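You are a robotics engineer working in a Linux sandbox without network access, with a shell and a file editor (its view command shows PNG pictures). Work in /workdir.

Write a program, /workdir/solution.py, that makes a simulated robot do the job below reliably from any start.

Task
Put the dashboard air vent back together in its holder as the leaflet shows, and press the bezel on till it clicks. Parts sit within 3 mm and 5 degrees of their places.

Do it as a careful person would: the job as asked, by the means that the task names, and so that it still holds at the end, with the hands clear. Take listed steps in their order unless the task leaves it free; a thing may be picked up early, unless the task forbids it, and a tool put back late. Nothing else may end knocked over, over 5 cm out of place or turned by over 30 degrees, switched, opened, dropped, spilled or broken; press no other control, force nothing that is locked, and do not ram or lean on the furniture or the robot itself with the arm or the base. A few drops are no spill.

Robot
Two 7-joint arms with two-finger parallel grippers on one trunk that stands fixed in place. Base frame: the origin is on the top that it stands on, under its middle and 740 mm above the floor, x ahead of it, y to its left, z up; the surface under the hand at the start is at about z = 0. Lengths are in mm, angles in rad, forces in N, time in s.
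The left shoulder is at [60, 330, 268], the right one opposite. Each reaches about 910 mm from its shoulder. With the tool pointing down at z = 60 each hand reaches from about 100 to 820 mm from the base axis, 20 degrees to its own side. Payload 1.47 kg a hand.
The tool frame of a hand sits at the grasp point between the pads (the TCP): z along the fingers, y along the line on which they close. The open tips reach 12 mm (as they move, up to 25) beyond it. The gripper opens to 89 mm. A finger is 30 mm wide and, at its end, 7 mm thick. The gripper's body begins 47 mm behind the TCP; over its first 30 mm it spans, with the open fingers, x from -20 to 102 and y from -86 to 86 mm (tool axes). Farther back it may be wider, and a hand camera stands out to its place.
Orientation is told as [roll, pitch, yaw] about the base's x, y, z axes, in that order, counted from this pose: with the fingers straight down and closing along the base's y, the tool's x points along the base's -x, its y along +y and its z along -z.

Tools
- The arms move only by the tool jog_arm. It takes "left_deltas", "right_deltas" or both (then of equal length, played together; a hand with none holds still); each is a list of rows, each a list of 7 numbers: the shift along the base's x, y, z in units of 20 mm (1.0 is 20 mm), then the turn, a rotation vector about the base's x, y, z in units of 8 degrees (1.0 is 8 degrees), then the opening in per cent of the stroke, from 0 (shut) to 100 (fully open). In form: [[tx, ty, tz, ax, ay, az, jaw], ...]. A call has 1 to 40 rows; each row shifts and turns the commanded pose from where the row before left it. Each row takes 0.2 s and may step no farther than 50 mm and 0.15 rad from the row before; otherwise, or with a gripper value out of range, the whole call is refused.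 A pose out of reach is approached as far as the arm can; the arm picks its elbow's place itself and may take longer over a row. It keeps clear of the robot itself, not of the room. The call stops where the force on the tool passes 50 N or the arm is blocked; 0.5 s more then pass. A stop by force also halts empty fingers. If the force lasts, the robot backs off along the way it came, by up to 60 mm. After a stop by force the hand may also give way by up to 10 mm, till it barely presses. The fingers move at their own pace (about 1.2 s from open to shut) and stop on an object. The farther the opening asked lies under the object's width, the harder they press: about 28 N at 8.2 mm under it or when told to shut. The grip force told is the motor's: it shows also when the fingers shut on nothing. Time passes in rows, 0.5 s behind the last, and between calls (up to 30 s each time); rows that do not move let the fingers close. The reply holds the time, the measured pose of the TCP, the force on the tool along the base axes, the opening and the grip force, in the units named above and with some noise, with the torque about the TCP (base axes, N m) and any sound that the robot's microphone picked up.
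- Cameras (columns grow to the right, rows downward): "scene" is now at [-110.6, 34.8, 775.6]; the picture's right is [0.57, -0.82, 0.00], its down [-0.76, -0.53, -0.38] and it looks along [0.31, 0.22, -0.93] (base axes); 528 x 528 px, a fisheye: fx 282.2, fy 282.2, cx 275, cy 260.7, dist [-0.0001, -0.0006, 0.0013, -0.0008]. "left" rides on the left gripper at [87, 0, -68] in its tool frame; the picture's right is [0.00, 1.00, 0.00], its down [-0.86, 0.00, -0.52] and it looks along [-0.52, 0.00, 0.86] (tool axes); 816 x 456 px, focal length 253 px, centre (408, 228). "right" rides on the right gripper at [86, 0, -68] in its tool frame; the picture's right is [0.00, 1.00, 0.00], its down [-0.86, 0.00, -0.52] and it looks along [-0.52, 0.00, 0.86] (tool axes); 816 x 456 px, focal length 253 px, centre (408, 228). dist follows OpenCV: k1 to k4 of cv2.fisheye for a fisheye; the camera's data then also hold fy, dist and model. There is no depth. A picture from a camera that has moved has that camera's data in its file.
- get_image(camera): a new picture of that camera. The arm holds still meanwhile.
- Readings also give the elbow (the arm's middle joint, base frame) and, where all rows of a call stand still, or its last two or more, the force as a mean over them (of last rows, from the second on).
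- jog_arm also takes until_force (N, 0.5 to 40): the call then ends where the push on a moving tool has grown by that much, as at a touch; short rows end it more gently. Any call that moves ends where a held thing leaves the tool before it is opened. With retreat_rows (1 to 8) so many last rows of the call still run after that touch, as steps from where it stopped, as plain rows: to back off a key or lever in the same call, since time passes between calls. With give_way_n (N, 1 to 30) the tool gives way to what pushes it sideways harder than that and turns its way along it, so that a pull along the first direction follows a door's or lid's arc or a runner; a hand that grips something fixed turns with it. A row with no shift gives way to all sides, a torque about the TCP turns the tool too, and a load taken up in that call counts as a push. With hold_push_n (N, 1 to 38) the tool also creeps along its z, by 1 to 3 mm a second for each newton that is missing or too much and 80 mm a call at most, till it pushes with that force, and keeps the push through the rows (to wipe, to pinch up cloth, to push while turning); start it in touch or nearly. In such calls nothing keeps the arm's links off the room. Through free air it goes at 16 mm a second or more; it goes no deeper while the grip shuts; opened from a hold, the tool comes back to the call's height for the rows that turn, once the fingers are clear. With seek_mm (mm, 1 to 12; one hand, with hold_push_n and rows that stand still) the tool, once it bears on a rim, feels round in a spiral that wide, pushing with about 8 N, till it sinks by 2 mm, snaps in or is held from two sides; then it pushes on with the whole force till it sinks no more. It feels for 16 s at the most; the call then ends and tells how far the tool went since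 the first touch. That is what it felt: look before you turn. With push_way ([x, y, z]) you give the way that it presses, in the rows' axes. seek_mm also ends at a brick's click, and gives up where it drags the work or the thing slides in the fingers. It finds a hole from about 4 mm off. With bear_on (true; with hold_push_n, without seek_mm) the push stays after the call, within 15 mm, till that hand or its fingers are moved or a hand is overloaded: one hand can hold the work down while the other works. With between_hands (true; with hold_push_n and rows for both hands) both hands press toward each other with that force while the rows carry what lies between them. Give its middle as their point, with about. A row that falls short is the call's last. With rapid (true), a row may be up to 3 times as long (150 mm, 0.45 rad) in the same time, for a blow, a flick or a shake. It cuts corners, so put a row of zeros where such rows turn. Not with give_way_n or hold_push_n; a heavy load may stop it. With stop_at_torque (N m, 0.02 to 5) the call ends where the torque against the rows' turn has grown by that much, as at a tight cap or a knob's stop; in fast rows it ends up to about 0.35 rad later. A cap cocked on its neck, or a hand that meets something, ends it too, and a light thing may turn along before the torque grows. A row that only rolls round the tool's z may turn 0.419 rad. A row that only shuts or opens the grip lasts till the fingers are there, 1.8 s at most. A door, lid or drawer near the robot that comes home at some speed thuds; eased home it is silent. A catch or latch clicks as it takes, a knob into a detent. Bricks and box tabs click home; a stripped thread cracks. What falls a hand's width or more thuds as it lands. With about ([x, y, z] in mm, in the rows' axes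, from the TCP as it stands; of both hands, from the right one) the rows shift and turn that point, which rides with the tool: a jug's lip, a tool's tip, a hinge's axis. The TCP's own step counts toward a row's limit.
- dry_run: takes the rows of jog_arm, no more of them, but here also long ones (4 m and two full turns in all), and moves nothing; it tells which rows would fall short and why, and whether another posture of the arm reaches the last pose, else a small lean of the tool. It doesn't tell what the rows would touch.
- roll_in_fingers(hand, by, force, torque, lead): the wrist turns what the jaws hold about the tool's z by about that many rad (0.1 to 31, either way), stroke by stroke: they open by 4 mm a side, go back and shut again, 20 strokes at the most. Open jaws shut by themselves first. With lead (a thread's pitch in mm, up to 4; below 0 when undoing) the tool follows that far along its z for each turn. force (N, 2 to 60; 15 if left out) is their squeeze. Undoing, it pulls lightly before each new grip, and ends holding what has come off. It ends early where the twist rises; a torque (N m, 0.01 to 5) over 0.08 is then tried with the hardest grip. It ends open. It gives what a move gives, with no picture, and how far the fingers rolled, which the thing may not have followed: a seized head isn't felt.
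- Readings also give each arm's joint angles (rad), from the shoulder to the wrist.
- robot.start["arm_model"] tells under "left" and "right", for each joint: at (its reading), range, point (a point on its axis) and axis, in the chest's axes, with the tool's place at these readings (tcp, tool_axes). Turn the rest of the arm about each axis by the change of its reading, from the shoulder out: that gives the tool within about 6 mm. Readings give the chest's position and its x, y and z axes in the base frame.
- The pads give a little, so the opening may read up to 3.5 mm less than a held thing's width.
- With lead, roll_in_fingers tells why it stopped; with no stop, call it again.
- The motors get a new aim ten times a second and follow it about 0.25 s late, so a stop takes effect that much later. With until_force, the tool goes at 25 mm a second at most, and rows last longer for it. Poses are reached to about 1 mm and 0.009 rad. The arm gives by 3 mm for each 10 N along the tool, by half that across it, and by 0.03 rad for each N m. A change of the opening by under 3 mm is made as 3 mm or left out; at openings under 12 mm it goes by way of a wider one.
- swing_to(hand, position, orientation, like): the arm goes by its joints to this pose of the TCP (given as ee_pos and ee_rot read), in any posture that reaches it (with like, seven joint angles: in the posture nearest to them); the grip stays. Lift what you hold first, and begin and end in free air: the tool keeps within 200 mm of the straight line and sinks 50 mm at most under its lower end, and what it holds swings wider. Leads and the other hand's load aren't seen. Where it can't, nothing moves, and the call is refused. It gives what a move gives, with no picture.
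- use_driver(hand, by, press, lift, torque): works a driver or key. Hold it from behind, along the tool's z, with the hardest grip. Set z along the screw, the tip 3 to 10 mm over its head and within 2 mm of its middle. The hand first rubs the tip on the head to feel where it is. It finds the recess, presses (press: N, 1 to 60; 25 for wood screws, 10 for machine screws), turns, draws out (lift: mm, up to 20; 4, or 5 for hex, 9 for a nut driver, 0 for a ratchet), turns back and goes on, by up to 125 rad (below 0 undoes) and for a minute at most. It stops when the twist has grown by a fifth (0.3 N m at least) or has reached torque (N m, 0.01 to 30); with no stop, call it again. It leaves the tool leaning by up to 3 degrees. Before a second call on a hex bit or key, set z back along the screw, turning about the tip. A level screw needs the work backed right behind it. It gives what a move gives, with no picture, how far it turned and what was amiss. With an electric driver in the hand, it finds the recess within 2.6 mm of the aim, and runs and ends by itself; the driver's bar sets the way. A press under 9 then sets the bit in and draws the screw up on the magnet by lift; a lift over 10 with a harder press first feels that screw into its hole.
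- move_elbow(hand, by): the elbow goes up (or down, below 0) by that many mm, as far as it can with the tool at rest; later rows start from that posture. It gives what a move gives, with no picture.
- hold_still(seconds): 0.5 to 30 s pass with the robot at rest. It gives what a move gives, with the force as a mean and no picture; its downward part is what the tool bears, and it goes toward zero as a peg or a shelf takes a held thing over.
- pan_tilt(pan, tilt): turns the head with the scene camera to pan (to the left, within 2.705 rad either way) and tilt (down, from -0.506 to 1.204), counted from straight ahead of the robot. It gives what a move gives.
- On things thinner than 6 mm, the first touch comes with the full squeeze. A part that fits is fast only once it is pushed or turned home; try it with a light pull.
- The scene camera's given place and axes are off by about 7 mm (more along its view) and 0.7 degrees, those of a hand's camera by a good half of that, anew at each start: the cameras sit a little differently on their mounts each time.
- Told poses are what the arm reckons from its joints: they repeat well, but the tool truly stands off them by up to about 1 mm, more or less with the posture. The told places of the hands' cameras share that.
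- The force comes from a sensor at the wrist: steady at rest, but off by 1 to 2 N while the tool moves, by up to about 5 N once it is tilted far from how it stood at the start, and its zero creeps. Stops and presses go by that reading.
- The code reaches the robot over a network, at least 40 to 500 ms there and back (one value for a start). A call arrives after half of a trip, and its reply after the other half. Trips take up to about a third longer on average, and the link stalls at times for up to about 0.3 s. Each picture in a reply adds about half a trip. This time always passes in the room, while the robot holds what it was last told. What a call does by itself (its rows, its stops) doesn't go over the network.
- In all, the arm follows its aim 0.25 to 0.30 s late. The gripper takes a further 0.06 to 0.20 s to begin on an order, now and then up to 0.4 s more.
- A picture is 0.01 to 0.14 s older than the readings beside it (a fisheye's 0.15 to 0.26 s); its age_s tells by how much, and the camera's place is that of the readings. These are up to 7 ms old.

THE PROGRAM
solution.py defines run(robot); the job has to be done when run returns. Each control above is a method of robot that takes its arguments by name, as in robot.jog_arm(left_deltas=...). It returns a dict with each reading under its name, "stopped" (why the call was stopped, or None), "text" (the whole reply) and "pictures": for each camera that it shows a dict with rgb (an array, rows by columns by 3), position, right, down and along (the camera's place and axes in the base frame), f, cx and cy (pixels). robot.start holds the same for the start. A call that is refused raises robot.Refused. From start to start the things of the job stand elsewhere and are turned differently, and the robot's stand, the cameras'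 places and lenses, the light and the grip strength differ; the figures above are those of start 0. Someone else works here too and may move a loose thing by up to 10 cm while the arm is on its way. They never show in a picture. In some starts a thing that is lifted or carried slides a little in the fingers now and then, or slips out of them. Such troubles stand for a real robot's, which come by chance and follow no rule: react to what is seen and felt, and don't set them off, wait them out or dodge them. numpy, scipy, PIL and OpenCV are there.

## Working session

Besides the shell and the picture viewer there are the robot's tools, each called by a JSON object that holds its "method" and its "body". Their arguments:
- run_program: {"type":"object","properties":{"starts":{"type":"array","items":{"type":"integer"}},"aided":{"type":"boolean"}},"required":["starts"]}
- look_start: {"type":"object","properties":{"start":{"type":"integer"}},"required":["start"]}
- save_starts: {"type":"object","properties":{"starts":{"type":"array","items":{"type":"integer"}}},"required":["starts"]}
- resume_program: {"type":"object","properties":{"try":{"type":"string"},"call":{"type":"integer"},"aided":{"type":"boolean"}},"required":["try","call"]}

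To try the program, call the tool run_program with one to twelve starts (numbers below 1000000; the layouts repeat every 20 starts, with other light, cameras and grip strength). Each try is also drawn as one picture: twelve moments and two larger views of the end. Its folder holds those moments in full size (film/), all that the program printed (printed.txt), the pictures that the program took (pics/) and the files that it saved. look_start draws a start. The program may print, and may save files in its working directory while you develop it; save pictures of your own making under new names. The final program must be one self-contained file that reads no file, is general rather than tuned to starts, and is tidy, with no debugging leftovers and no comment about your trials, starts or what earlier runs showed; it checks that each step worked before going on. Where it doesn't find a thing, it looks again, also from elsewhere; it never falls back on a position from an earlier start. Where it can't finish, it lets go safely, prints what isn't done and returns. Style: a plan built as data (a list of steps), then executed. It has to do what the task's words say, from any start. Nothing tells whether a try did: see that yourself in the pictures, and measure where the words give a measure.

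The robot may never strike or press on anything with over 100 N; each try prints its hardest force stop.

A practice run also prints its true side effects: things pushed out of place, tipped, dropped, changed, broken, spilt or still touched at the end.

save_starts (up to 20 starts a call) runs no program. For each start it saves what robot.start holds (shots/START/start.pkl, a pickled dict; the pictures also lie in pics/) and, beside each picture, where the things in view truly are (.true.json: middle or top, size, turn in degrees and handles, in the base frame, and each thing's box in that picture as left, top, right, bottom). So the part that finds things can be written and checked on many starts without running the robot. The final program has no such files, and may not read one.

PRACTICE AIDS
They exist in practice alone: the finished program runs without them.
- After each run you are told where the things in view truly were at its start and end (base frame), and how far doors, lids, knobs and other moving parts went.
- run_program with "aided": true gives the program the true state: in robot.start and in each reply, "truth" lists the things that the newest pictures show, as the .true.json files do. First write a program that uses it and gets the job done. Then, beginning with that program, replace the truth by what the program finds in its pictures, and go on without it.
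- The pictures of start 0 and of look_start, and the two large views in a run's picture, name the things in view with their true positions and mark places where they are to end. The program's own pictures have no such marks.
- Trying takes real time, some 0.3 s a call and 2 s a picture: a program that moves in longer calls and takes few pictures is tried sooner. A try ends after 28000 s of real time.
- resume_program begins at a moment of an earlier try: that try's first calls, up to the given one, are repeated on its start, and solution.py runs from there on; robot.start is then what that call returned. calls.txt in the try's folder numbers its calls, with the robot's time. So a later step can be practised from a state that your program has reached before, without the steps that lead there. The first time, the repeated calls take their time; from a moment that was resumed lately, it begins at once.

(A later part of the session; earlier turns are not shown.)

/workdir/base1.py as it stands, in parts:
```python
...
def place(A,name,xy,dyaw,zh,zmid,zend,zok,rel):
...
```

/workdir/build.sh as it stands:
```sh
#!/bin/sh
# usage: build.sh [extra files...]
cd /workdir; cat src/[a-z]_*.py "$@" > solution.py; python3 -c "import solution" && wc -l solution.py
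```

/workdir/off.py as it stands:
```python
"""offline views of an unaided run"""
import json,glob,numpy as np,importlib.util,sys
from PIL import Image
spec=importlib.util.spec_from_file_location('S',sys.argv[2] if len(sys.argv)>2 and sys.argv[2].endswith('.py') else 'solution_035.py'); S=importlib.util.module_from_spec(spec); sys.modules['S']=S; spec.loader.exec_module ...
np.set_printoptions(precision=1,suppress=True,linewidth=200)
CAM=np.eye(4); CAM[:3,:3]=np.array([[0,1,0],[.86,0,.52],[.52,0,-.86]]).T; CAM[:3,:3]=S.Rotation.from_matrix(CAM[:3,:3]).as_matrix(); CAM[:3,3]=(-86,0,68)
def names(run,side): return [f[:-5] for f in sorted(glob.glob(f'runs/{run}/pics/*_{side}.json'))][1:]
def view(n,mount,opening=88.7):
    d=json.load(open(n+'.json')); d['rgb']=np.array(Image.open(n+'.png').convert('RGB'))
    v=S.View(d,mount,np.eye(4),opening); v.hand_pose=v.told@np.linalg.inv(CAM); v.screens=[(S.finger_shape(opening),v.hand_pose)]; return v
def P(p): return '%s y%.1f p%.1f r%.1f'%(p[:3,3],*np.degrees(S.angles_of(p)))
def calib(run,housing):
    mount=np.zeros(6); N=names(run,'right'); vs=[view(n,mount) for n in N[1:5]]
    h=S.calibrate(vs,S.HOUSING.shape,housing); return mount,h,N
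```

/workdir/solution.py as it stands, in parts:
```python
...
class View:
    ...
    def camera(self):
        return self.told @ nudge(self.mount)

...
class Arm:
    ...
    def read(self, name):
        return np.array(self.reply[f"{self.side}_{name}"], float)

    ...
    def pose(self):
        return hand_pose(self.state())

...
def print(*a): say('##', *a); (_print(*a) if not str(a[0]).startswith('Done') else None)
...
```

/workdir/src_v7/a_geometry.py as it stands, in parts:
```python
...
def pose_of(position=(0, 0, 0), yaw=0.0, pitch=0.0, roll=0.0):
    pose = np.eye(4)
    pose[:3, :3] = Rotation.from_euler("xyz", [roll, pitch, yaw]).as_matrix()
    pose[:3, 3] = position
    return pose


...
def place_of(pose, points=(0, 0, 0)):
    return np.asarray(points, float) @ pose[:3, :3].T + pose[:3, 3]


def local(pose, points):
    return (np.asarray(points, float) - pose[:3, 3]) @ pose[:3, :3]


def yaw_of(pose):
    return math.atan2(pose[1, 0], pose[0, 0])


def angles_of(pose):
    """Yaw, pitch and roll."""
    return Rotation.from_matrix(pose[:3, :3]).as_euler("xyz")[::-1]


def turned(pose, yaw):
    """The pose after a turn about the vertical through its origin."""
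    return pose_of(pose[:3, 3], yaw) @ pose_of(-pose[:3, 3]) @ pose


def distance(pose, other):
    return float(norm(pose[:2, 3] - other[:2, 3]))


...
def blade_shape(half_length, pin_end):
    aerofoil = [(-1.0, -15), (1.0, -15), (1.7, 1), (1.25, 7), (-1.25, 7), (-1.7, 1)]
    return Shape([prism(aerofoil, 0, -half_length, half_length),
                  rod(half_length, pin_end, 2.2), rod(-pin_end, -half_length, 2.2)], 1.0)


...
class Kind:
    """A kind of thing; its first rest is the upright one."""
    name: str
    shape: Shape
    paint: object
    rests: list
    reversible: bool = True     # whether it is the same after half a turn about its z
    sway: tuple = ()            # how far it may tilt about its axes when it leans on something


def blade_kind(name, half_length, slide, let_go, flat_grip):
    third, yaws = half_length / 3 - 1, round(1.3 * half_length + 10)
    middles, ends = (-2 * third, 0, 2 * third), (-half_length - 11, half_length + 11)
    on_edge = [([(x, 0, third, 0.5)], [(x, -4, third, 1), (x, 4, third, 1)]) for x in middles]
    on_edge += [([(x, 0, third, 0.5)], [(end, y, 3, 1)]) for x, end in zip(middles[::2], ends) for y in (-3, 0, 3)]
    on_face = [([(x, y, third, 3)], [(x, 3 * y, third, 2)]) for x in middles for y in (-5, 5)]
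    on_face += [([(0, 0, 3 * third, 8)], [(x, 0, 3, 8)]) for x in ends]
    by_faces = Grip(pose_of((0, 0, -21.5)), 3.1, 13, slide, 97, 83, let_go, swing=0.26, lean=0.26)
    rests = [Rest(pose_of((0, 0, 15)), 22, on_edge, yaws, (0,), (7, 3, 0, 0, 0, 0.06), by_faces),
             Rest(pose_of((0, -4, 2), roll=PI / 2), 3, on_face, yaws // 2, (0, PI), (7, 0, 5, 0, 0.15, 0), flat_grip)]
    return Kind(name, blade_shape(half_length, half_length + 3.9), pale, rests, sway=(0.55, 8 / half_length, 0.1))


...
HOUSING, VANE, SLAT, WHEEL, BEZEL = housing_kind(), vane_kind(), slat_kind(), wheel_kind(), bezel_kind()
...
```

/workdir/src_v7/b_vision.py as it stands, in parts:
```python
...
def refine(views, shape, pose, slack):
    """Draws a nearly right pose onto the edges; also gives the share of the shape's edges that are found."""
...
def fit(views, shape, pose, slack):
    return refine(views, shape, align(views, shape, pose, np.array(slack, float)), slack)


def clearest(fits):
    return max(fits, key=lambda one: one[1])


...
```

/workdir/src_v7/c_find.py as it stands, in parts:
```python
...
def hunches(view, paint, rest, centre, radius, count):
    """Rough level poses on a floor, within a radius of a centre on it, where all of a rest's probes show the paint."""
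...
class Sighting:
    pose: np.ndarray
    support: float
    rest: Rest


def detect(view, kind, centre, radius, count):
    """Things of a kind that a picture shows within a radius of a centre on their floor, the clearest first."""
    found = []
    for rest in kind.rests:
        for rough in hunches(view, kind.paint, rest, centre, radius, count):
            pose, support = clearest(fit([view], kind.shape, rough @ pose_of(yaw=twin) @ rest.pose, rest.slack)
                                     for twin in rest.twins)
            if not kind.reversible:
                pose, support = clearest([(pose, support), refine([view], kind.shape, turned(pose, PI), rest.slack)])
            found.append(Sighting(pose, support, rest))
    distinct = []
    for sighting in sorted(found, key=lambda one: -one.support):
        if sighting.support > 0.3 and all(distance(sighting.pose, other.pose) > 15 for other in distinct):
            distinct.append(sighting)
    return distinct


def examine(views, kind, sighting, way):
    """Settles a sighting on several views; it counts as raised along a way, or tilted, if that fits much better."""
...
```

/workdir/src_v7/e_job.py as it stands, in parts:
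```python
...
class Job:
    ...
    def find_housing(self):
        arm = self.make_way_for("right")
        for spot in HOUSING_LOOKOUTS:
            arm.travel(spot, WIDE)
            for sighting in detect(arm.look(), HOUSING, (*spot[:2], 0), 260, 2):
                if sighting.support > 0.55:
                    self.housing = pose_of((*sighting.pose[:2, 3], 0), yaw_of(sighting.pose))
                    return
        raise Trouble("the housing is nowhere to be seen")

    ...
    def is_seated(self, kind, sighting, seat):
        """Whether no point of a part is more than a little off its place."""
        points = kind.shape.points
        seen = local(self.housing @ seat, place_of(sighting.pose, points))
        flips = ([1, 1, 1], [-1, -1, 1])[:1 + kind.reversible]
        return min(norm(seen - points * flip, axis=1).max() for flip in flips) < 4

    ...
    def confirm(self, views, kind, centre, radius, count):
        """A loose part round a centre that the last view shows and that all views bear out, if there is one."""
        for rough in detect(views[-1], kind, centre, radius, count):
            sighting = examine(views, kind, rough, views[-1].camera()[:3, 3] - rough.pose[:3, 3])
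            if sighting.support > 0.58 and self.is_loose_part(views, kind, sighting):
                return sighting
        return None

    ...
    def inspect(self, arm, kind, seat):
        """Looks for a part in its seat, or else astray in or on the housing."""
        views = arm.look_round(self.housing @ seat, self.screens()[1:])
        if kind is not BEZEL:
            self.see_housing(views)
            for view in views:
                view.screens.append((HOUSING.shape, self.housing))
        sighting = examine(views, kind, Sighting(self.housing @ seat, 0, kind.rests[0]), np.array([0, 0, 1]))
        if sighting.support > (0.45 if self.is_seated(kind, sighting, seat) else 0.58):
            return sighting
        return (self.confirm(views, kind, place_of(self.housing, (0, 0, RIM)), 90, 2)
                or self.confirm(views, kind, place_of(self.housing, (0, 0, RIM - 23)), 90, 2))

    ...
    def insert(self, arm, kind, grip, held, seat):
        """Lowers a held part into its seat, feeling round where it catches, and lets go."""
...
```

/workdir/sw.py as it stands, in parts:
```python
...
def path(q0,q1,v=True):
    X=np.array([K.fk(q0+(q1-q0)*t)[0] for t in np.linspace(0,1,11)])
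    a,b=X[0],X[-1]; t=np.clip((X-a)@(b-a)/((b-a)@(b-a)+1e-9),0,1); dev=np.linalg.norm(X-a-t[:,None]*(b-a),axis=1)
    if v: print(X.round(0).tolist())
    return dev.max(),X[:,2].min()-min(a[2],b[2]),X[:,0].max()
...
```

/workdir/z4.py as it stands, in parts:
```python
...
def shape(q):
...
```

```bash
cd /workdir; grep -h "detect [0-9]* housing" runs/0[1-3]*/out.txt | sed -E 's/.*housing//; s/\| true.*//' | awk -F';' 'NF>1' | sed -E 's/ p[-0-9.]+ r[-0-9.]+//g' | head -20; python3 - <<'E'
def sub(p,old,new):
    s=open(p).read(); assert s.count(old)==1,(p,old,s.count(old)); open(p,'w').write(s.replace(old,new))
A,C,J='src/a_geometry.py','src/c_find.py','src/e_job.py'
sub(A,'''    rests: list
    reversible''','''    rests: list
    clear: float = 0.48         # the share of its edges that has to be found for a sighting to count
    reversible''')
sub(A,'''    return Kind(name, blade_shape(half_length, half_length + 3.9), pale, rests, sway=(0.55, 8 / half_length, 0.1))
''','''    shape = blade_shape(half_length, half_length + 3.9)
    return Kind(name, shape, pale, rests, clear=0.58, sway=(0.55, 8 / half_length, 0.1))
''')
sub(C,'''    distinct = []
    for sighting in sorted(found, key=lambda one: -one.support):
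        if sighting.support > 0.3 and all(distance(sighting.pose, other.pose) > 15 for other in distinct):
            distinct.append(sighting)
    return distinct
''','''    distinct = []
    for sighting in sorted(found, key=lambda one: -one.support):
        if sighting.support > 0.3 and not any(other.rules_out(sighting) for other in distinct):
            distinct.append(sighting)
    return distinct
''')
sub(C,'''    support: float
    rest: Rest
''','''    support: float
    rest: Rest

    def rules_out(self, other):
        """Whether a fainter sighting is of the same thing, and no close rival for the way in which it lies."""
        return distance(self.pose, other.pose) < 15 and (other.rest is self.rest or other.support < self.support - 0.1)
''')
sub(J,"                if sighting.support > 0.55:\n","                if sighting.support > HOUSING.clear:\n")
sub(J,'''        """Whether no point of a part is more than a little off its place."""
        points = kind.shape.points
        seen = local(self.housing @ seat, place_of(sighting.pose, points))
''','''        """Whether no point of a part is more than a little off its place, but for a slight swing on its pins."""
        points, swing = kind.shape.points, np.clip(angles_of(sighting.pose)[2], -0.2, 0.2) * (kind is not BEZEL)
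        seen = local(self.housing @ seat, place_of(sighting.pose @ pose_of(roll=-swing), points))
''')
sub(J,"            if sighting.support > 0.58 and self.is_loose_part","            if sighting.support > kind.clear and self.is_loose_part")
sub(J,"(0.45 if self.is_seated(kind, sighting, seat) else 0.58)","(0.45 if self.is_seated(kind, sighting, seat) else kind.clear)")
E
./build.sh; cp solution.py /tmp/new.py; python3 - <<'E'
import sys; sys.argv=['x','x','/tmp/new.py']; sys.path.insert(0,'/workdir')
from off import *
run='035_start100'; m,H,N=calib(run,S.pose_of((250,150,0),-np.pi/2)); g=lambda k,o=88.7: view(f'runs/{run}/pics/{k:03d}_right',m,o)
for a,b,kind,c in ((336,338,S.WHEEL,(209,-194)),(390,392,S.WHEEL,(209,-194))):
    vs=[g(a),g(b)]
    for r in S.detect(vs[-1],kind,(*c,4),18,2):
        s=S.examine(vs,kind,r,vs[-1].camera()[:3,3]-r.pose[:3,3]); print(a,kind.name,'rough',P(r.pose),'%.2f'%r.support,'->',P(s.pose),'%.2f'%s.support)
r=S.detect(g(333),S.WHEEL,(258,-90,4),170,5); print([(P(x.pose),round(x.support,2)) for x in r])
for run in sorted(glob.glob('runs/03[456]_*')):
    n=names(run[5:],'right')[0]; v=view(n,np.zeros(6)); print(run[5:],[(P(x.pose)[:28],round(x.support,2)) for x in S.detect(v,S.HOUSING,(230,40,0),260,2)])
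E
```

```text
1141 solution.py
336 thumb wheel rough [ 208.1 -192.5   20.1] y105.1 p59.9 r13.2 0.53 -> [ 207.7 -197.1   18.7] y118.9 p57.4 r25.0 0.34
336 thumb wheel rough [ 208.7 -193.6   22. ] y94.1 p0.0 r0.0 0.48 -> [ 208.4 -193.8   22. ] y89.6 p0.0 r0.0 0.57
390 thumb wheel rough [ 208.  -192.4   19.8] y109.7 p58.2 r-21.9 0.54 -> [ 207.1 -195.4   15.1] y102.9 p56.5 r-27.6 0.37
390 thumb wheel rough [ 208.4 -194.3   22. ] y91.6 p0.0 r0.0 0.49 -> [ 207.9 -193.4   20.1] y89.3 p-2.1 r0.0 0.66
[('[ 206.1 -200.4   11.8] y-114.1 p59.0 r18.1', 0.61), ('[ 209.  -194.1   22. ] y94.1 p0.0 r0.0', 0.57), ('[ 215.  -182.    47.7] y98.8 p55.2 r-31.0', 0.48)]
034_start21 [('[246.6 153.1   0.9] y-90.0 p', 0.59)]
034_start23 [('[244.4 150.9  -0.3] y-89.7 p', 0.75)]
034_start24 [('[252.2 151.3  -3.9] y-90.2 p', 0.8)]
034_start26 [('[251.4 147.7  -1.4] y-90.5 p', 0.69)]
034_start28 [('[251.9 153.   -0.2] y-89.9 p', 0.73)]
034_start29 [('[247.8 154.4   5.2] y-89.5 p', 0.7)]
034_start35 [('[249.7 252.1   2.9] y-90.2 p', 0.81)]
034_start37 [('[250.5 153.3  -2. ] y-89.9 p', 0.71)]
035_start100 [('[251.  152.4  -3.1] y-89.9 p', 0.54)]
035_start103 [('[252.6 153.3  -1.8] y-90.4 p', 0.82)]
035_start105 [('[245.5 147.7  -2.8] y-90.1 p', 0.81)]
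035_start107 [('[253.9 149.5  -2. ] y-90.0 p', 0.59)]
035_start110 [('[249.  148.3  -4.8] y-89.7 p', 0.68)]
035_start111 [('[255.  153.3  -5. ] y-90.3 p', 0.82)]
035_start112 [('[254.4 145.4  -4.4] y-89.8 p', 0.78)]
035_start116 [('[197.  251.7  -4.4] y-90.2 p', 0.83)]
035_start117 [('[243.6 144.2  -0.4] y-90.1 p', 0.76)]
035_start119 [('[201.4 248.4   2.1] y-90.0 p', 0.83)]
036_start100 [('[250.9 152.3  -3.1] y-89.9 p', 0.54)]
036_start116 [('[197.1 251.6  -4.4] y-90.2 p', 0.82)]
036_start119 [('[201.6 248.1   2.1] y-90.0 p', 0.82)]
```

```bash
cd /workdir; python3 - <<'E'
import sys; sys.argv=['x','x','/tmp/new.py']; sys.path.insert(0,'/workdir')
from off import *
K=S.HOUSING; rest=K.rests[0]
for run in sorted(glob.glob('runs/03[1-6]_*')):
    N=names(run[5:],'right'); v=view(N[0],np.zeros(6))
    rough=S.hunches(v,K.paint,rest,(230,40,0),260,2)[0]
    F=[S.fit([v],K.shape,rough@S.pose_of(yaw=t)@rest.pose,rest.slack) for t in rest.twins]
    p,s=S.clearest(F); q,s2=S.refine([v],K.shape,S.turned(p,np.pi),rest.slack)
    right=[x[1] for x in F+[(q,s2)] if S.yaw_of(x[0])<0]; wrong=[x[1] for x in F+[(q,s2)] if S.yaw_of(x[0])>0]
    print(run[5:],'%.2f %.2f  margin %.2f'%(max(right),max(wrong),max(right)-max(wrong)))
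E
```

```text
031_start11 0.70 0.52  margin 0.18
031_start12 0.78 0.49  margin 0.29
031_start13 0.66 0.44  margin 0.22
031_start18 0.81 0.53  margin 0.28
032_start15 0.73 0.42  margin 0.31
032_start16 0.87 0.56  margin 0.31
032_start2 0.65 0.55  margin 0.10
032_start6 0.54 0.41  margin 0.13
033_start15 0.71 0.44  margin 0.27
033_start16 0.88 0.56  margin 0.33
033_start19 0.81 0.54  margin 0.27
033_start3 0.76 0.52  margin 0.24
033_start7 0.77 0.57  margin 0.20
033_start9 0.80 0.53  margin 0.26
034_start21 0.59 0.44  margin 0.14
034_start23 0.75 0.47  margin 0.27
034_start24 0.80 0.54  margin 0.27
034_start26 0.69 0.49  margin 0.21
034_start28 0.73 0.49  margin 0.24
034_start29 0.70 0.46  margin 0.24
034_start35 0.81 0.45  margin 0.36
034_start37 0.71 0.49  margin 0.22
035_start100 0.54 0.39  margin 0.15
035_start103 0.82 0.56  margin 0.26
035_start105 0.81 0.54  margin 0.27
035_start107 0.59 0.44  margin 0.15
035_start110 0.68 0.52  margin 0.16
035_start111 0.82 0.62  margin 0.20
035_start112 0.78 0.53  margin 0.25
035_start116 0.83 0.53  margin 0.31
035_start117 0.76 0.47  margin 0.29
035_start119 0.83 0.52  margin 0.31
036_start100 0.54 0.41  margin 0.13
036_start116 0.82 0.53  margin 0.29
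036_start119 0.81 0.51  margin 0.30
```

```bash
cd /workdir; ./build.sh; awk 'length>120{print FILENAME": "FNR": "length}' solution.py; ./build.sh shim.py
```

```text
1141 solution.py
1210 solution.py
```

{"method": "run_program", "body": {"starts": [42,53,54,58,57,56,59,48,46,49,55,44], "aided": true}}

```text
start 42: the program ran to its end; ended at 563 s after 347 calls; force stops 0; side effects: none; picture: runs/037_start42/film.png
truly, at the start (base frame, mm): silver slat middle [205.0, 432.0, 15.0], turned -90.0 degrees; silver slat middle [250.0, 432.0, 15.0], turned -90.0 degrees; silver slat middle [295.0, 432.0, 15.0], turned -90.0 degrees; silver slat middle [205.0, 348.0, 15.0], turned -90.0 degrees; silver slat middle [250.0, 348.0, 15.0], turned -90.0 degrees; silver slat middle [295.0, 348.0, 15.0], turned -90.0 degrees; white vane middle [187.0, -76.0, 15.0], turned -90.0 degrees; white vane middle [227.0, -76.0, 15.0], turned -90.0 degrees; red thumb wheel middle [209.0, -194.0, 22.0], turned -90.0 degrees; black bezel middle [301.0, -110.0, 11.0], turned -90.0 degrees; air vent leaflet middle [530.0, 138.0, 133.0], turned -102.0 degrees; vent housing middle [250.0, 150.0, 51.0], turned -90.0 degrees; vent holder middle [250.0, 150.0, 19.0], turned -90.0 degrees; grey parts tray middle [255.0, -110.0, 7.0], turned -90.0 degrees; garage door section middle [826.0, 39.0, 427.0], turned to -0.0 degrees (shut 0.0, open 95.0)
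truly, at the end (base frame, mm): silver slat middle [248.0, 196.0, 70.0], turned -180.0 degrees; silver slat middle [249.0, 111.0, 70.0], turned 180.0 degrees; silver slat middle [249.0, 216.0, 70.0], turned -179.0 degrees; silver slat middle [249.0, 174.0, 70.0], turned 180.0 degrees; silver slat middle [248.0, 133.0, 70.0], turned 180.0 degrees; silver slat middle [249.0, 154.0, 70.0], turned 180.0 degrees; white vane middle [260.0, 164.0, 46.0], turned -90.0 degrees; white vane middle [238.0, 165.0, 46.0], turned -90.0 degrees; red thumb wheel middle [249.0, 84.0, 74.0], turned -90.0 degrees; black bezel middle [249.0, 149.0, 84.0], turned -90.0 degrees; grey parts tray middle [255.0, -110.0, 7.0], turned -90.0 degrees; blue parts tray middle [249.0, 390.0, 6.0], turned -90.0 degrees; teal towel middle [503.0, -395.0, 20.0], its own corners [[523.0, -391.0, 1.0], [573.0, -454.0, 1.0], [517.0, -434.0, 51.0], [436.0, -300.0, 1.0]], 29% lying open
truly, parts that move: garage door section turns from 0 (shut) to 95 (open) degrees: -0 at the start, -0 to -0 on the way, -0 at the end

start 53: the program ran to its end; ended at 566 s after 351 calls; force stops 0; side effects: none; picture: runs/037_start53/film.png
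truly, at the start (base frame, mm): silver slat middle [205.0, 432.0, 15.0], turned -90.0 degrees; silver slat middle [250.0, 432.0, 15.0], turned -90.0 degrees; silver slat middle [295.0, 432.0, 15.0], turned -90.0 degrees; silver slat middle [205.0, 348.0, 15.0], turned -90.0 degrees; silver slat middle [250.0, 348.0, 15.0], turned -90.0 degrees; silver slat middle [295.0, 348.0, 15.0], turned -90.0 degrees; white vane middle [187.0, -76.0, 15.0], turned -90.0 degrees; white vane middle [227.0, -76.0, 15.0], turned -90.0 degrees; red thumb wheel middle [209.0, -194.0, 22.0], turned -90.0 degrees; black bezel middle [301.0, -110.0, 11.0], turned -90.0 degrees; air vent leaflet middle [537.0, 125.0, 133.0], turned -98.0 degrees; garage door section middle [826.0, 39.0, 427.0], turned to -0.0 degrees (shut 0.0, open 95.0); vent housing middle [250.0, 150.0, 51.0], turned -90.0 degrees; vent holder middle [250.0, 150.0, 19.0], turned -90.0 degrees; grey parts tray middle [255.0, -110.0, 7.0], turned -90.0 degrees
truly, at the end (base frame, mm): silver slat middle [250.0, 134.0, 70.0], turned -180.0 degrees; silver slat middle [250.0, 113.0, 70.0], turned 180.0 degrees; silver slat middle [250.0, 197.0, 70.0], turned -180.0 degrees; silver slat middle [250.0, 176.0, 70.0], turned -180.0 degrees; silver slat middle [249.0, 217.0, 70.0], turned -180.0 degrees; silver slat middle [249.0, 155.0, 70.0], turned -179.0 degrees; white vane middle [261.0, 165.0, 46.0], turned -90.0 degrees; white vane middle [239.0, 165.0, 46.0], turned -90.0 degrees; red thumb wheel middle [250.0, 84.0, 74.0], turned -90.0 degrees; black bezel middle [250.0, 150.0, 84.0], turned -90.0 degrees; grey parts tray middle [255.0, -110.0, 7.0], turned -90.0 degrees; blue parts tray middle [249.0, 390.0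, 6.0], turned -91.0 degrees; teal towel middle [503.0, -395.0, 20.0], its own corners [[523.0, -391.0, 1.0], [573.0, -454.0, 1.0], [517.0, -434.0, 51.0], [436.0, -300.0, 1.0]], 29% lying open
truly, parts that move: garage door section turns from 0 (shut) to 95 (open) degrees: -0 at the start, -0 to -0 on the way, -0 at the end

start 54: the program ran to its end; ended at 650 s after 398 calls; force stops 0; side effects: none; picture: runs/037_start54/film.png
truly, at the start (base frame, mm): silver slat middle [205.0, 432.0, 15.0], turned -90.0 degrees; silver slat middle [250.0, 432.0, 15.0], turned -90.0 degrees; silver slat middle [295.0, 432.0, 15.0], turned -90.0 degrees; silver slat middle [205.0, 348.0, 15.0], turned -90.0 degrees; silver slat middle [250.0, 348.0, 15.0], turned -90.0 degrees; silver slat middle [295.0, 348.0, 15.0], turned -90.0 degrees; white vane middle [187.0, -76.0, 15.0], turned -90.0 degrees; white vane middle [227.0, -76.0, 15.0], turned -90.0 degrees; red thumb wheel middle [209.0, -194.0, 22.0], turned -90.0 degrees; black bezel middle [301.0, -110.0, 11.0], turned -90.0 degrees; air vent leaflet middle [539.0, 28.0, 133.0], turned -92.0 degrees; garage door section middle [826.0, 39.0, 427.0], turned to -0.0 degrees (shut 0.0, open 95.0); vent housing middle [250.0, 150.0, 51.0], turned -90.0 degrees; grey parts tray middle [255.0, -110.0, 7.0], turned -90.0 degrees; vent holder middle [250.0, 150.0, 19.0], turned -90.0 degrees
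truly, at the end (base frame, mm): silver slat middle [251.0, 217.0, 70.0], turned -180.0 degrees; silver slat middle [251.0, 175.0, 70.0], turned 0.0 degrees; silver slat middle [250.0, 133.0, 70.0], turned -180.0 degrees; silver slat middle [250.0, 154.0, 70.0], turned -180.0 degrees; silver slat middle [251.0, 112.0, 70.0], turned -180.0 degrees; silver slat middle [251.0, 196.0, 70.0], turned -180.0 degrees; white vane middle [262.0, 164.0, 46.0], turned -90.0 degrees; white vane middle [240.0, 164.0, 46.0], turned -90.0 degrees; red thumb wheel middle [251.0, 84.0, 74.0], turned -90.0 degrees; black bezel middle [251.0, 150.0, 84.0], turned -90.0 degrees; grey parts tray middle [255.0, -110.0, 7.0], turned -90.0 degrees; blue parts tray middle [257.0, 390.0, 6.0], turned -90.0 degrees; teal towel middle [503.0, -395.0, 20.0], its own corners [[523.0, -391.0, 1.0], [573.0, -454.0, 1.0], [517.0, -434.0, 51.0], [436.0, -300.0, 1.0]], 29% lying open; air vent leaflet middle [539.0, 28.0, 133.0], turned -92.0 degrees
truly, parts that move: garage door section turns from 0 (shut) to 95 (open) degrees: -0 at the start, -0 to -0 on the way, -0 at the end
Trying again, as the part slipped out of the fingers
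Trying again, as the part slipped out of the fingers

start 58: the program ran to its end; ended at 652 s after 349 calls; force stops 0; side effects: none; picture: runs/037_start58/film.png
truly, at the start (base frame, mm): silver slat middle [205.0, 432.0, 15.0], turned -90.0 degrees; silver slat middle [250.0, 432.0, 15.0], turned -90.0 degrees; silver slat middle [295.0, 432.0, 15.0], turned -90.0 degrees; silver slat middle [205.0, 348.0, 15.0], turned -90.0 degrees; silver slat middle [250.0, 348.0, 15.0], turned -90.0 degrees; silver slat middle [295.0, 348.0, 15.0], turned -90.0 degrees; white vane middle [187.0, -76.0, 15.0], turned -90.0 degrees; white vane middle [227.0, -76.0, 15.0], turned -90.0 degrees; red thumb wheel middle [209.0, -194.0, 22.0], turned -90.0 degrees; black bezel middle [301.0, -110.0, 11.0], turned -90.0 degrees; air vent leaflet middle [550.0, 151.0, 133.0], turned -84.0 degrees; vent housing middle [250.0, 150.0, 51.0], turned -90.0 degrees; vent holder middle [250.0, 150.0, 19.0], turned -90.0 degrees; grey parts tray middle [255.0, -110.0, 7.0], turned -90.0 degrees; garage door section middle [826.0, 39.0, 427.0], turned to -0.0 degrees (shut 0.0, open 95.0)
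truly, at the end (base frame, mm): silver slat middle [248.0, 132.0, 70.0], turned 180.0 degrees; silver slat middle [249.0, 112.0, 70.0], turned 180.0 degrees; silver slat middle [249.0, 196.0, 70.0], turned -180.0 degrees; silver slat middle [249.0, 175.0, 70.0], turned 180.0 degrees; silver slat middle [249.0, 217.0, 70.0], turned 180.0 degrees; silver slat middle [249.0, 154.0, 70.0], turned 180.0 degrees; white vane middle [260.0, 164.0, 46.0], turned -90.0 degrees; white vane middle [238.0, 165.0, 46.0], turned -90.0 degrees; red thumb wheel middle [249.0, 83.0, 74.0], turned -90.0 degrees; black bezel middle [249.0, 149.0, 84.0], turned -90.0 degrees; grey parts tray middle [255.0, -110.0, 7.0], turned -90.0 degrees; blue parts tray middle [247.0, 390.0, 6.0], turned -90.0 degrees; teal towel middle [503.0, -395.0, 20.0], its own corners [[523.0, -391.0, 1.0], [573.0, -454.0, 1.0], [517.0, -434.0, 51.0], [436.0, -300.0, 1.0]], 29% lying open
truly, parts that move: garage door section turns from 0 (shut) to 95 (open) degrees: -0 at the start, -0 to -0 on the way, -0 at the end

start 57: the program ran to its end; ended at 573 s after 340 calls; force stops 0; side effects: none; picture: runs/037_start57/film.png
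truly, at the start (base frame, mm): silver slat middle [208.0, 439.0, 15.0], turned -101.0 degrees; silver slat middle [252.0, 430.0, 15.0], turned -101.0 degrees; silver slat middle [296.0, 422.0, 15.0], turned -101.0 degrees; silver slat middle [192.0, 357.0, 15.0], turned -101.0 degrees; silver slat middle [236.0, 348.0, 15.0], turned -101.0 degrees; silver slat middle [280.0, 339.0, 15.0], turned -101.0 degrees; white vane middle [187.0, -76.0, 15.0], turned -90.0 degrees; white vane middle [227.0, -76.0, 15.0], turned -90.0 degrees; red thumb wheel middle [209.0, -194.0, 22.0], turned -90.0 degrees; black bezel middle [301.0, -110.0, 11.0], turned -90.0 degrees; air vent leaflet middle [550.0, 95.0, 133.0], turned -86.0 degrees; vent housing middle [250.0, 150.0, 51.0], turned -90.0 degrees; vent holder middle [250.0, 150.0, 19.0], turned -90.0 degrees; grey parts tray middle [255.0, -110.0, 7.0], turned -90.0 degrees
truly, at the end (base frame, mm): silver slat middle [249.0, 196.0, 70.0], turned -180.0 degrees; silver slat middle [249.0, 112.0, 70.0], turned 180.0 degrees; silver slat middle [250.0, 133.0, 70.0], turned -180.0 degrees; silver slat middle [250.0, 175.0, 70.0], turned -180.0 degrees; silver slat middle [249.0, 217.0, 70.0], turned 180.0 degrees; silver slat middle [249.0, 154.0, 70.0], turned -180.0 degrees; white vane middle [261.0, 164.0, 46.0], turned -90.0 degrees; white vane middle [238.0, 164.0, 46.0], turned -90.0 degrees; red thumb wheel middle [249.0, 84.0, 74.0], turned -90.0 degrees; black bezel middle [249.0, 150.0, 84.0], turned -90.0 degrees; grey parts tray middle [255.0, -110.0, 7.0], turned -90.0 degrees; blue parts tray middle [243.0, 389.0, 6.0], turned -101.0 degrees; teal towel middle [503.0, -395.0, 20.0], its own corners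 [[523.0, -391.0, 1.0], [573.0, -454.0, 1.0], [517.0, -434.0, 51.0], [436.0, -300.0, 1.0]], 29% lying open

start 56: the program ran to its end; ended at 588 s after 373 calls; force stops 0; side effects: none; picture: runs/037_start56/film.png
truly, at the start (base frame, mm): silver slat middle [155.0, 532.0, 15.0], turned -90.0 degrees; silver slat middle [200.0, 532.0, 15.0], turned -90.0 degrees; silver slat middle [245.0, 532.0, 15.0], turned -90.0 degrees; silver slat middle [155.0, 448.0, 15.0], turned -90.0 degrees; silver slat middle [200.0, 448.0, 15.0], turned -90.0 degrees; silver slat middle [245.0, 448.0, 15.0], turned -90.0 degrees; white vane middle [138.0, -18.0, 15.0], turned -67.0 degrees; white vane middle [175.0, -2.0, 15.0], turned -67.0 degrees; red thumb wheel middle [204.0, -118.0, 22.0], turned -67.0 degrees; black bezel middle [256.0, -5.0, 11.0], turned -67.0 degrees; air vent leaflet middle [512.0, 170.0, 133.0], turned -87.0 degrees; garage door section middle [777.0, 139.0, 427.0], turned to -0.0 degrees (shut 0.0, open 95.0); grey parts tray middle [214.0, -23.0, 7.0], turned -67.0 degrees; teal towel middle [453.0, -295.0, 20.0], its own corners [[473.0, -291.0, 1.0], [523.0, -354.0, 1.0], [467.0, -334.0, 51.0], [386.0, -200.0, 1.0]], 29% lying open; garage door section middle [783.0, 140.0, -2.0], turned to 0.0 degrees (shut 0.0, open 95.0); vent housing middle [200.0, 250.0, 51.0], turned -90.0 degrees
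truly, at the end (base frame, mm): silver slat middle [201.0, 233.0, 70.0], turned 180.0 degrees; silver slat middle [201.0, 212.0, 70.0], turned 180.0 degrees; silver slat middle [201.0, 255.0, 70.0], turned 180.0 degrees; silver slat middle [200.0, 275.0, 70.0], turned 179.0 degrees; silver slat middle [201.0, 317.0, 70.0], turned 180.0 degrees; silver slat middle [201.0, 296.0, 70.0], turned 180.0 degrees; white vane middle [211.0, 265.0, 46.0], turned -90.0 degrees; white vane middle [190.0, 264.0, 46.0], turned -90.0 degrees; red thumb wheel middle [201.0, 184.0, 74.0], turned -90.0 degrees; black bezel middle [201.0, 249.0, 84.0], turned -90.0 degrees; blue parts tray middle [204.0, 490.0, 6.0], turned -90.0 degrees; teal towel middle [453.0, -295.0, 20.0], its own corners [[473.0, -291.0, 1.0], [523.0, -354.0, 1.0], [467.0, -334.0, 51.0], [386.0, -200.0, 1.0]], 29% lying open; grey parts tray middle [214.0, -23.0, 7.0], turned -67.0 degrees; vent housing middle [201.0, 249.0, 51.0], turned -90.0 degrees; vent holder middle [200.0, 250.0, 19.0], turned -90.0 degrees
truly, parts that move: garage door section turns from 0 (shut) to 95 (open) degrees: -0 at the start, -0 to -0 on the way, -0 at the end; garage door section turns from 0 (shut) to 95 (open) degrees: 0 at the start, 0 to 0 on the way, 0 at the end; garage door section turns from 0 (shut) to 95 (open) degrees: -0 at the start, -0 to -0 on the way, -0 at the end

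start 59: the program ran to its end; ended at 618 s after 350 calls; force stops 0; side effects: none; picture: runs/037_start59/film.png
truly, at the start (base frame, mm): silver slat middle [150.0, 542.0, 15.0], turned -95.0 degrees; silver slat middle [195.0, 539.0, 15.0], turned -95.0 degrees; silver slat middle [239.0, 535.0, 15.0], turned -95.0 degrees; silver slat middle [143.0, 459.0, 15.0], turned -95.0 degrees; silver slat middle [188.0, 455.0, 15.0], turned -95.0 degrees; silver slat middle [233.0, 452.0, 15.0], turned -95.0 degrees; white vane middle [137.0, 24.0, 15.0], turned -90.0 degrees; white vane middle [177.0, 24.0, 15.0], turned -90.0 degrees; red thumb wheel middle [159.0, -94.0, 22.0], turned -90.0 degrees; black bezel middle [251.0, -10.0, 11.0], turned -90.0 degrees; garage door section middle [777.0, 139.0, 427.0], turned to -0.0 degrees (shut 0.0, open 95.0); air vent leaflet middle [486.0, 320.0, 133.0], turned -81.0 degrees; grey parts tray middle [205.0, -10.0, 7.0], turned -90.0 degrees
truly, at the end (base frame, mm): silver slat middle [199.0, 233.0, 70.0], turned 180.0 degrees; silver slat middle [200.0, 212.0, 70.0], turned 180.0 degrees; silver slat middle [199.0, 296.0, 70.0], turned 180.0 degrees; silver slat middle [200.0, 275.0, 70.0], turned 180.0 degrees; silver slat middle [200.0, 316.0, 70.0], turned 180.0 degrees; silver slat middle [200.0, 254.0, 70.0], turned 180.0 degrees; white vane middle [211.0, 263.0, 46.0], turned -90.0 degrees; white vane middle [189.0, 264.0, 46.0], turned -90.0 degrees; red thumb wheel middle [200.0, 183.0, 74.0], turned -91.0 degrees; black bezel middle [200.0, 249.0, 84.0], turned -90.0 degrees; blue parts tray middle [197.0, 497.0, 6.0], turned -93.0 degrees; teal towel middle [453.0, -295.0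, 20.0], its own corners [[473.0, -291.0, 1.0], [523.0, -354.0, 1.0], [467.0, -334.0, 51.0], [386.0, -200.0, 1.0]], 29% lying open; grey parts tray middle [205.0, -10.0, 7.0], turned -90.0 degrees; vent housing middle [200.0, 249.0, 51.0], turned -90.0 degrees; vent holder middle [200.0, 250.0, 19.0], turned -90.0 degrees; air vent leaflet middle [486.0, 320.0, 133.0], turned -81.0 degrees
truly, parts that move: garage door section turns from 0 (shut) to 95 (open) degrees: -0 at the start, -0 to -0 on the way, -0 at the end

start 48: the program ran to its end; ended at 589 s after 360 calls; force stops 0; side effects: none; picture: runs/037_start48/film.png
truly, at the start (base frame, mm): silver slat middle [198.0, 426.0, 15.0], turned -84.0 degrees; silver slat middle [243.0, 430.0, 15.0], turned -84.0 degrees; silver slat middle [287.0, 435.0, 15.0], turned -84.0 degrees; silver slat middle [206.0, 342.0, 15.0], turned -84.0 degrees; silver slat middle [251.0, 347.0, 15.0], turned -84.0 degrees; silver slat middle [296.0, 351.0, 15.0], turned -84.0 degrees; white vane middle [187.0, -76.0, 15.0], turned -90.0 degrees; white vane middle [227.0, -76.0, 15.0], turned -90.0 degrees; red thumb wheel middle [209.0, -194.0, 22.0], turned -90.0 degrees; black bezel middle [293.0, -120.0, 11.0], turned -103.0 degrees; air vent leaflet middle [531.0, 151.0, 133.0], turned -97.0 degrees; vent housing middle [250.0, 150.0, 51.0], turned -90.0 degrees; vent holder middle [250.0, 150.0, 19.0], turned -90.0 degrees; garage door section middle [826.0, 39.0, 427.0], turned to -0.0 degrees (shut 0.0, open 95.0); grey parts tray middle [255.0, -110.0, 7.0], turned -90.0 degrees
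truly, at the end (base frame, mm): silver slat middle [250.0, 134.0, 70.0], turned 180.0 degrees; silver slat middle [249.0, 113.0, 70.0], turned 180.0 degrees; silver slat middle [250.0, 197.0, 70.0], turned 180.0 degrees; silver slat middle [250.0, 155.0, 70.0], turned 180.0 degrees; silver slat middle [250.0, 218.0, 70.0], turned 180.0 degrees; silver slat middle [250.0, 176.0, 70.0], turned 180.0 degrees; white vane middle [239.0, 166.0, 46.0], turned -90.0 degrees; white vane middle [261.0, 166.0, 46.0], turned -90.0 degrees; red thumb wheel middle [249.0, 85.0, 74.0], turned -90.0 degrees; black bezel middle [250.0, 151.0, 84.0], turned -90.0 degrees; grey parts tray middle [255.0, -110.0, 7.0], turned -90.0 degrees; blue parts tray middle [245.0, 388.0, 6.0], turned -84.0 degrees; teal towel middle [504.0, -395.0, 20.0], its own corners [[523.0, -391.0, 1.0], [574.0, -454.0, 1.0], [517.0, -434.0, 51.0], [437.0, -300.0, 1.0]], 29% lying open
truly, parts that move: garage door section turns from 0 (shut) to 95 (open) degrees: -0 at the start, -0 to -0 on the way, -0 at the end
Trying again, as the fingers did not get round the vane

start 46: the program ran to its end; ended at 595 s after 350 calls; force stops 0; side effects: none; picture: runs/037_start46/film.png
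truly, at the start (base frame, mm): silver slat middle [190.0, 422.0, 15.0], turned -78.0 degrees; silver slat middle [234.0, 431.0, 15.0], turned -78.0 degrees; silver slat middle [279.0, 441.0, 15.0], turned -78.0 degrees; silver slat middle [208.0, 340.0, 15.0], turned -78.0 degrees; silver slat middle [252.0, 349.0, 15.0], turned -78.0 degrees; silver slat middle [296.0, 358.0, 15.0], turned -78.0 degrees; white vane middle [187.0, -76.0, 15.0], turned -90.0 degrees; white vane middle [227.0, -76.0, 15.0], turned -90.0 degrees; red thumb wheel middle [209.0, -194.0, 22.0], turned -90.0 degrees; black bezel middle [301.0, -110.0, 11.0], turned -90.0 degrees; air vent leaflet middle [544.0, 159.0, 133.0], turned -98.0 degrees; vent housing middle [250.0, 150.0, 51.0], turned -90.0 degrees; vent holder middle [250.0, 150.0, 19.0], turned -90.0 degrees; grey parts tray middle [255.0, -110.0, 7.0], turned -90.0 degrees
truly, at the end (base frame, mm): silver slat middle [250.0, 217.0, 70.0], turned 180.0 degrees; silver slat middle [250.0, 133.0, 70.0], turned -180.0 degrees; silver slat middle [251.0, 153.0, 70.0], turned -180.0 degrees; silver slat middle [250.0, 195.0, 70.0], turned 180.0 degrees; silver slat middle [250.0, 175.0, 70.0], turned -180.0 degrees; silver slat middle [250.0, 112.0, 70.0], turned 180.0 degrees; white vane middle [261.0, 164.0, 46.0], turned -90.0 degrees; white vane middle [239.0, 164.0, 46.0], turned -90.0 degrees; red thumb wheel middle [250.0, 83.0, 74.0], turned -90.0 degrees; black bezel middle [250.0, 149.0, 84.0], turned -90.0 degrees; grey parts tray middle [255.0, -110.0, 7.0], turned -90.0 degrees; blue parts tray middle [240.0, 390.0, 6.0], turned -78.0 degrees; teal towel middle [503.0, -395.0, 20.0], its own corners [[523.0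, -391.0, 1.0], [573.0, -454.0, 1.0], [517.0, -434.0, 51.0], [436.0, -300.0, 1.0]], 29% lying open

start 49: the program ran to its end; ended at 695 s after 347 calls; force stops 0; side effects: none; picture: runs/037_start49/film.png
truly, at the start (base frame, mm): silver slat middle [193.0, 430.0, 15.0], turned -84.0 degrees; silver slat middle [238.0, 434.0, 15.0], turned -84.0 degrees; silver slat middle [283.0, 438.0, 15.0], turned -84.0 degrees; silver slat middle [202.0, 346.0, 15.0], turned -84.0 degrees; silver slat middle [246.0, 350.0, 15.0], turned -84.0 degrees; silver slat middle [291.0, 355.0, 15.0], turned -84.0 degrees; white vane middle [187.0, -76.0, 15.0], turned -90.0 degrees; white vane middle [227.0, -76.0, 15.0], turned -90.0 degrees; red thumb wheel middle [209.0, -194.0, 22.0], turned -90.0 degrees; black bezel middle [293.0, -126.0, 11.0], turned -81.0 degrees; air vent leaflet middle [554.0, 76.0, 133.0], turned -88.0 degrees; vent housing middle [250.0, 150.0, 51.0], turned -90.0 degrees; vent holder middle [250.0, 150.0, 19.0], turned -90.0 degrees; grey parts tray middle [255.0, -110.0, 7.0], turned -90.0 degrees; garage door section middle [826.0, 39.0, 427.0], turned to -0.0 degrees (shut 0.0, open 95.0)
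truly, at the end (base frame, mm): silver slat middle [249.0, 216.0, 70.0], turned 180.0 degrees; silver slat middle [250.0, 175.0, 70.0], turned 180.0 degrees; silver slat middle [249.0, 133.0, 70.0], turned 180.0 degrees; silver slat middle [249.0, 154.0, 70.0], turned -180.0 degrees; silver slat middle [249.0, 112.0, 70.0], turned -180.0 degrees; silver slat middle [249.0, 196.0, 70.0], turned 180.0 degrees; white vane middle [261.0, 164.0, 46.0], turned -90.0 degrees; white vane middle [238.0, 165.0, 46.0], turned -90.0 degrees; red thumb wheel middle [249.0, 83.0, 74.0], turned -90.0 degrees; black bezel middle [249.0, 149.0, 84.0], turned -90.0 degrees; grey parts tray middle [256.0, -110.0, 7.0], turned -90.0 degrees; blue parts tray middle [235.0, 391.0, 6.0], turned -84.0 degrees; teal towel middle [504.0, -395.0, 20.0], its own corners [[523.0, -391.0, 1.0], [574.0, -454.0, 1.0], [517.0, -434.0, 51.0], [437.0, -300.0, 1.0]], 29% lying open
truly, parts that move: garage door section turns from 0 (shut) to 95 (open) degrees: -0 at the start, -0 to -0 on the way, -0 at the end

start 55: the program ran to its end; ended at 567 s after 338 calls; force stops 0; side effects: none; picture: runs/037_start55/film.png
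truly, at the start (base frame, mm): silver slat middle [201.0, 538.0, 15.0], turned -94.0 degrees; silver slat middle [246.0, 535.0, 15.0], turned -94.0 degrees; silver slat middle [291.0, 532.0, 15.0], turned -94.0 degrees; silver slat middle [195.0, 454.0, 15.0], turned -94.0 degrees; silver slat middle [240.0, 451.0, 15.0], turned -94.0 degrees; silver slat middle [285.0, 448.0, 15.0], turned -94.0 degrees; white vane middle [187.0, 24.0, 15.0], turned -90.0 degrees; white vane middle [227.0, 24.0, 15.0], turned -90.0 degrees; red thumb wheel middle [209.0, -94.0, 22.0], turned -90.0 degrees; black bezel middle [301.0, -10.0, 11.0], turned -90.0 degrees; grey parts tray middle [255.0, -10.0, 7.0], turned -90.0 degrees; vent housing middle [250.0, 250.0, 51.0], turned -90.0 degrees; vent holder middle [250.0, 250.0, 19.0], turned -90.0 degrees; air vent leaflet middle [561.0, 270.0, 133.0], turned -92.0 degrees
truly, at the end (base frame, mm): silver slat middle [249.0, 297.0, 70.0], turned -180.0 degrees; silver slat middle [248.0, 213.0, 70.0], turned 180.0 degrees; silver slat middle [249.0, 317.0, 70.0], turned -180.0 degrees; silver slat middle [250.0, 275.0, 70.0], turned 180.0 degrees; silver slat middle [249.0, 234.0, 70.0], turned -180.0 degrees; silver slat middle [249.0, 254.0, 70.0], turned 180.0 degrees; white vane middle [260.0, 264.0, 46.0], turned -90.0 degrees; white vane middle [238.0, 265.0, 46.0], turned -90.0 degrees; red thumb wheel middle [249.0, 184.0, 74.0], turned -90.0 degrees; black bezel middle [249.0, 250.0, 84.0], turned -90.0 degrees; blue parts tray middle [242.0, 493.0, 6.0], turned -94.0 degrees; teal towel middle [504.0, -295.0, 20.0], its own corners [[523.0, -291.0, 1.0], [574.0, -354.0, 1.0], [517.0, -334.0, 51.0], [437.0, -200.0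, 1.0]], 29% lying open; grey parts tray middle [255.0, -10.0, 7.0], turned -90.0 degrees; vent housing middle [249.0, 250.0, 51.0], turned -90.0 degrees; vent holder middle [250.0, 250.0, 19.0], turned -90.0 degrees

start 44: the program ran to its end; ended at 613 s after 378 calls; force stops 0; side effects: none; picture: runs/037_start44/film.png
truly, at the start (base frame, mm): silver slat middle [207.0, 435.0, 15.0], turned -94.0 degrees; silver slat middle [252.0, 432.0, 15.0], turned -94.0 degrees; silver slat middle [297.0, 428.0, 15.0], turned -94.0 degrees; silver slat middle [200.0, 351.0, 15.0], turned -94.0 degrees; silver slat middle [245.0, 348.0, 15.0], turned -94.0 degrees; silver slat middle [290.0, 344.0, 15.0], turned -94.0 degrees; white vane middle [187.0, -76.0, 15.0], turned -90.0 degrees; white vane middle [227.0, -76.0, 15.0], turned -90.0 degrees; red thumb wheel middle [209.0, -194.0, 22.0], turned -90.0 degrees; black bezel middle [301.0, -110.0, 11.0], turned -90.0 degrees; air vent leaflet middle [546.0, 122.0, 133.0], turned -86.0 degrees; vent housing middle [250.0, 150.0, 51.0], turned -90.0 degrees; vent holder middle [250.0, 150.0, 19.0], turned -90.0 degrees; grey parts tray middle [255.0, -110.0, 7.0], turned -90.0 degrees
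truly, at the end (base frame, mm): silver slat middle [249.0, 154.0, 70.0], turned -180.0 degrees; silver slat middle [249.0, 217.0, 70.0], turned -180.0 degrees; silver slat middle [249.0, 133.0, 70.0], turned 180.0 degrees; silver slat middle [249.0, 175.0, 70.0], turned -180.0 degrees; silver slat middle [249.0, 112.0, 70.0], turned 180.0 degrees; silver slat middle [249.0, 196.0, 70.0], turned -180.0 degrees; white vane middle [260.0, 165.0, 46.0], turned -90.0 degrees; white vane middle [238.0, 164.0, 46.0], turned -90.0 degrees; red thumb wheel middle [249.0, 83.0, 74.0], turned -90.0 degrees; black bezel middle [249.0, 149.0, 84.0], turned -90.0 degrees; grey parts tray middle [255.0, -110.0, 7.0], turned -90.0 degrees; blue parts tray middle [245.0, 390.0, 6.0], turned -95.0 degrees; teal towel middle [503.0, -395.0, 20.0], its own corners [[523.0, -391.0, 1.0], [573.0, -454.0, 1.0], [517.0, -434.0, 51.0], [436.0, -300.0, 1.0]], 29% lying open
Trying again, as the part slipped out of the fingers
```

```bash
cd /workdir; grep -B12 -A6 "did not get round" runs/037_start48/out.txt | cut -c1-190; echo; for s in 54 44; do echo == $s; grep -A14 "slipped" runs/037_start$s/out.txt | grep -E "##|examine|SLIDES" | cut -c1-150; done
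```

```text
 100.4   fit pick [15] vane moved [-0.3  0.3  0. ] [186.8 -76.9  19. ] y90.1 p0.0 r0.0 s0.73 | true [187.0, -76.0, 15.0] y-90.0 t0
 102.7     feel ok [186.4 -77.4  40.7] ypr [-90.1  -0.1  -0.2] err [-0.7 -0.3  0.6] F [0.  0.1 0.4]
 104.1     grip call 63 0 -> 3.2 q [ 0.4 -0.3  0.8  2.9  0.5  0.5 -0.8]
 110.4   fit see_held [16] vane moved [ 0.5 -0.1 -0. ] [238.  165.6 116.5] y90.0 p0.1 r14.9 s0.77 | true [237.0, 166.0, 113.0] y-90.0 t15
 110.4   fit see_housing [16] housing moved [0.1 0.1 0. ] [249.4 149.7   0. ] y-90.2 p0.0 r0.0 s0.88 | true [249.0, 150.0, 51.0] y-90.0 t0
 112.2     feel ok [244.1 164.  124.3] ypr [-90.   -0.1 -14.9] err [-0.   0.6  0.7] F [0.1 0.1 0.5]
 115.9     feel ok [244.3 164.   95.8] ypr [-90.   -0.2 -14.9] err [0.4 0.7 0.1] F [0.  0.2 0.2]
 117.2     grip call 72 7.7 -> 8.1 q [ 0.5  0.5  0.7  1.9 -0.1  1.  -0.3]
 124.9   fit see_housing [17, 18] housing moved [ 0.3 -1.1  0. ] [248.3 149.4   0. ] y-90.2 p0.0 r0.0 s0.52 | true [250.0, 150.0, 51.0] y-90.0 t0
 124.9   examine [17, 18] vane [239.  166.4  53.9] y-90.3 p0.4 r-0.9 s0.95 | true [239.0, 165.0, 46.0] y-90.0 t0
 130.4   fit pick [19] vane moved [ 0.   0.6 -0. ] [239.7 166.4  53.9] y-90.3 p0.4 r-0.9 s0.83 | true [239.0, 165.0, 46.0] y-90.0 t0
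 132.2     feel STOP [249.8 166.8  93.3] ypr [-90.1   0.4 -15.1] err [ 4.1  0.8 18.5] F [0.3 0.4 1. ]
 132.2 ## Trying again, as the fingers did not get round the vane
 138.9   fit see_housing [20, 21] housing moved [-1.1  1.2  0. ] [249.5 150.5   0. ] y-90.1 p0.0 r0.0 s0.84 | true [249.0, 151.0, 51.0] y-90.0 t0
 138.9   examine [20, 21] vane [238.9 165.8  50. ] y-90.0 p0.0 r0.0 s0.90 | true [238.0, 166.0, 46.0] y-90.0 t0
 138.9 ## Done: lay in vane 2
 158.1   calibrate 4 [-5.4 -2.3  1.  -0.5  0.4  0.3] [248.9 150.8   0. ] y-90.2 p0.0 r0.0
 168.1   detect 26 slat [242.3 431.1  19. ] y95.7 p0.0 r0.0 s0.97; [250.7 346.7  19. ] y95.5 p0.0 r0.0 s0.91; [287.2 435.4  19. ] y95.7 p0.0 r0.0 s0.73; [295.7 351.4  19. ] y96.7 p0.0 r0.0 s
 176.1   detect 28 slat [242.7 429.4  19. ] y95.7 p0.0 r0.0 s0.84 | true [243.0, 430.0, 15.0] y-84.0 t0

== 54
 175.7 ## Trying again, as the part slipped out of the fingers
 181.5   examine [27, 28] slat [251.5 110.   81.7] y4.1 p-6.3 r56.4 s0.44 | true [251.0, 348.0, 15.0] y-90.0 t0
 181.5   examine [27, 28] slat [238.  199.  114.7] y82.0 p-19.2 r23.1 s0.44 | true [251.0, 348.0, 15.0] y-90.0 t0
 200.2   examine [30, 31] slat [251.  347.4  19. ] y90.1 p0.0 r0.0 s0.88 | true [251.0, 348.0, 15.0] y-90.0 t0
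 410.2 ## Trying again, as the part slipped out of the fingers
 416.6   examine [61, 62] slat [251.2 149.3  75.7] y0.1 p0.6 r24.9 s0.29 | true [251.0, 133.0, 70.0] y-180.0 t0
 433.7   examine [64, 65] slat [212.1 348.7  23.7] y92.4 p14.0 r-0.1 s0.94 | true [212.0, 348.0, 20.0] y-88.0 t14
== 44
  57.5 ## Trying again, as the part slipped out of the fingers
  63.7   examine [9, 10] vane [261.4 162.4  50.3] y-91.1 p2.0 r-15.4 s0.32 | true [227.0, -76.0, 15.0] y-90.0 t0
  63.7   examine [9, 10] vane [241.6  81.4  97. ] y88.1 p0.0 r0.0 s0.41 | true [227.0, -76.0, 15.0] y-90.0 t0
  63.7   examine [9, 10] vane [218.8  70.6  97. ] y84.1 p0.0 r0.0 s0.25 | true [227.0, -76.0, 15.0] y-90.0 t0
  90.1   examine [12, 13] vane [187.4 -76.   19. ] y89.6 p0.0 r0.0 s0.90 | true [187.0, -76.0, 15.0] y-90.0 t0
```

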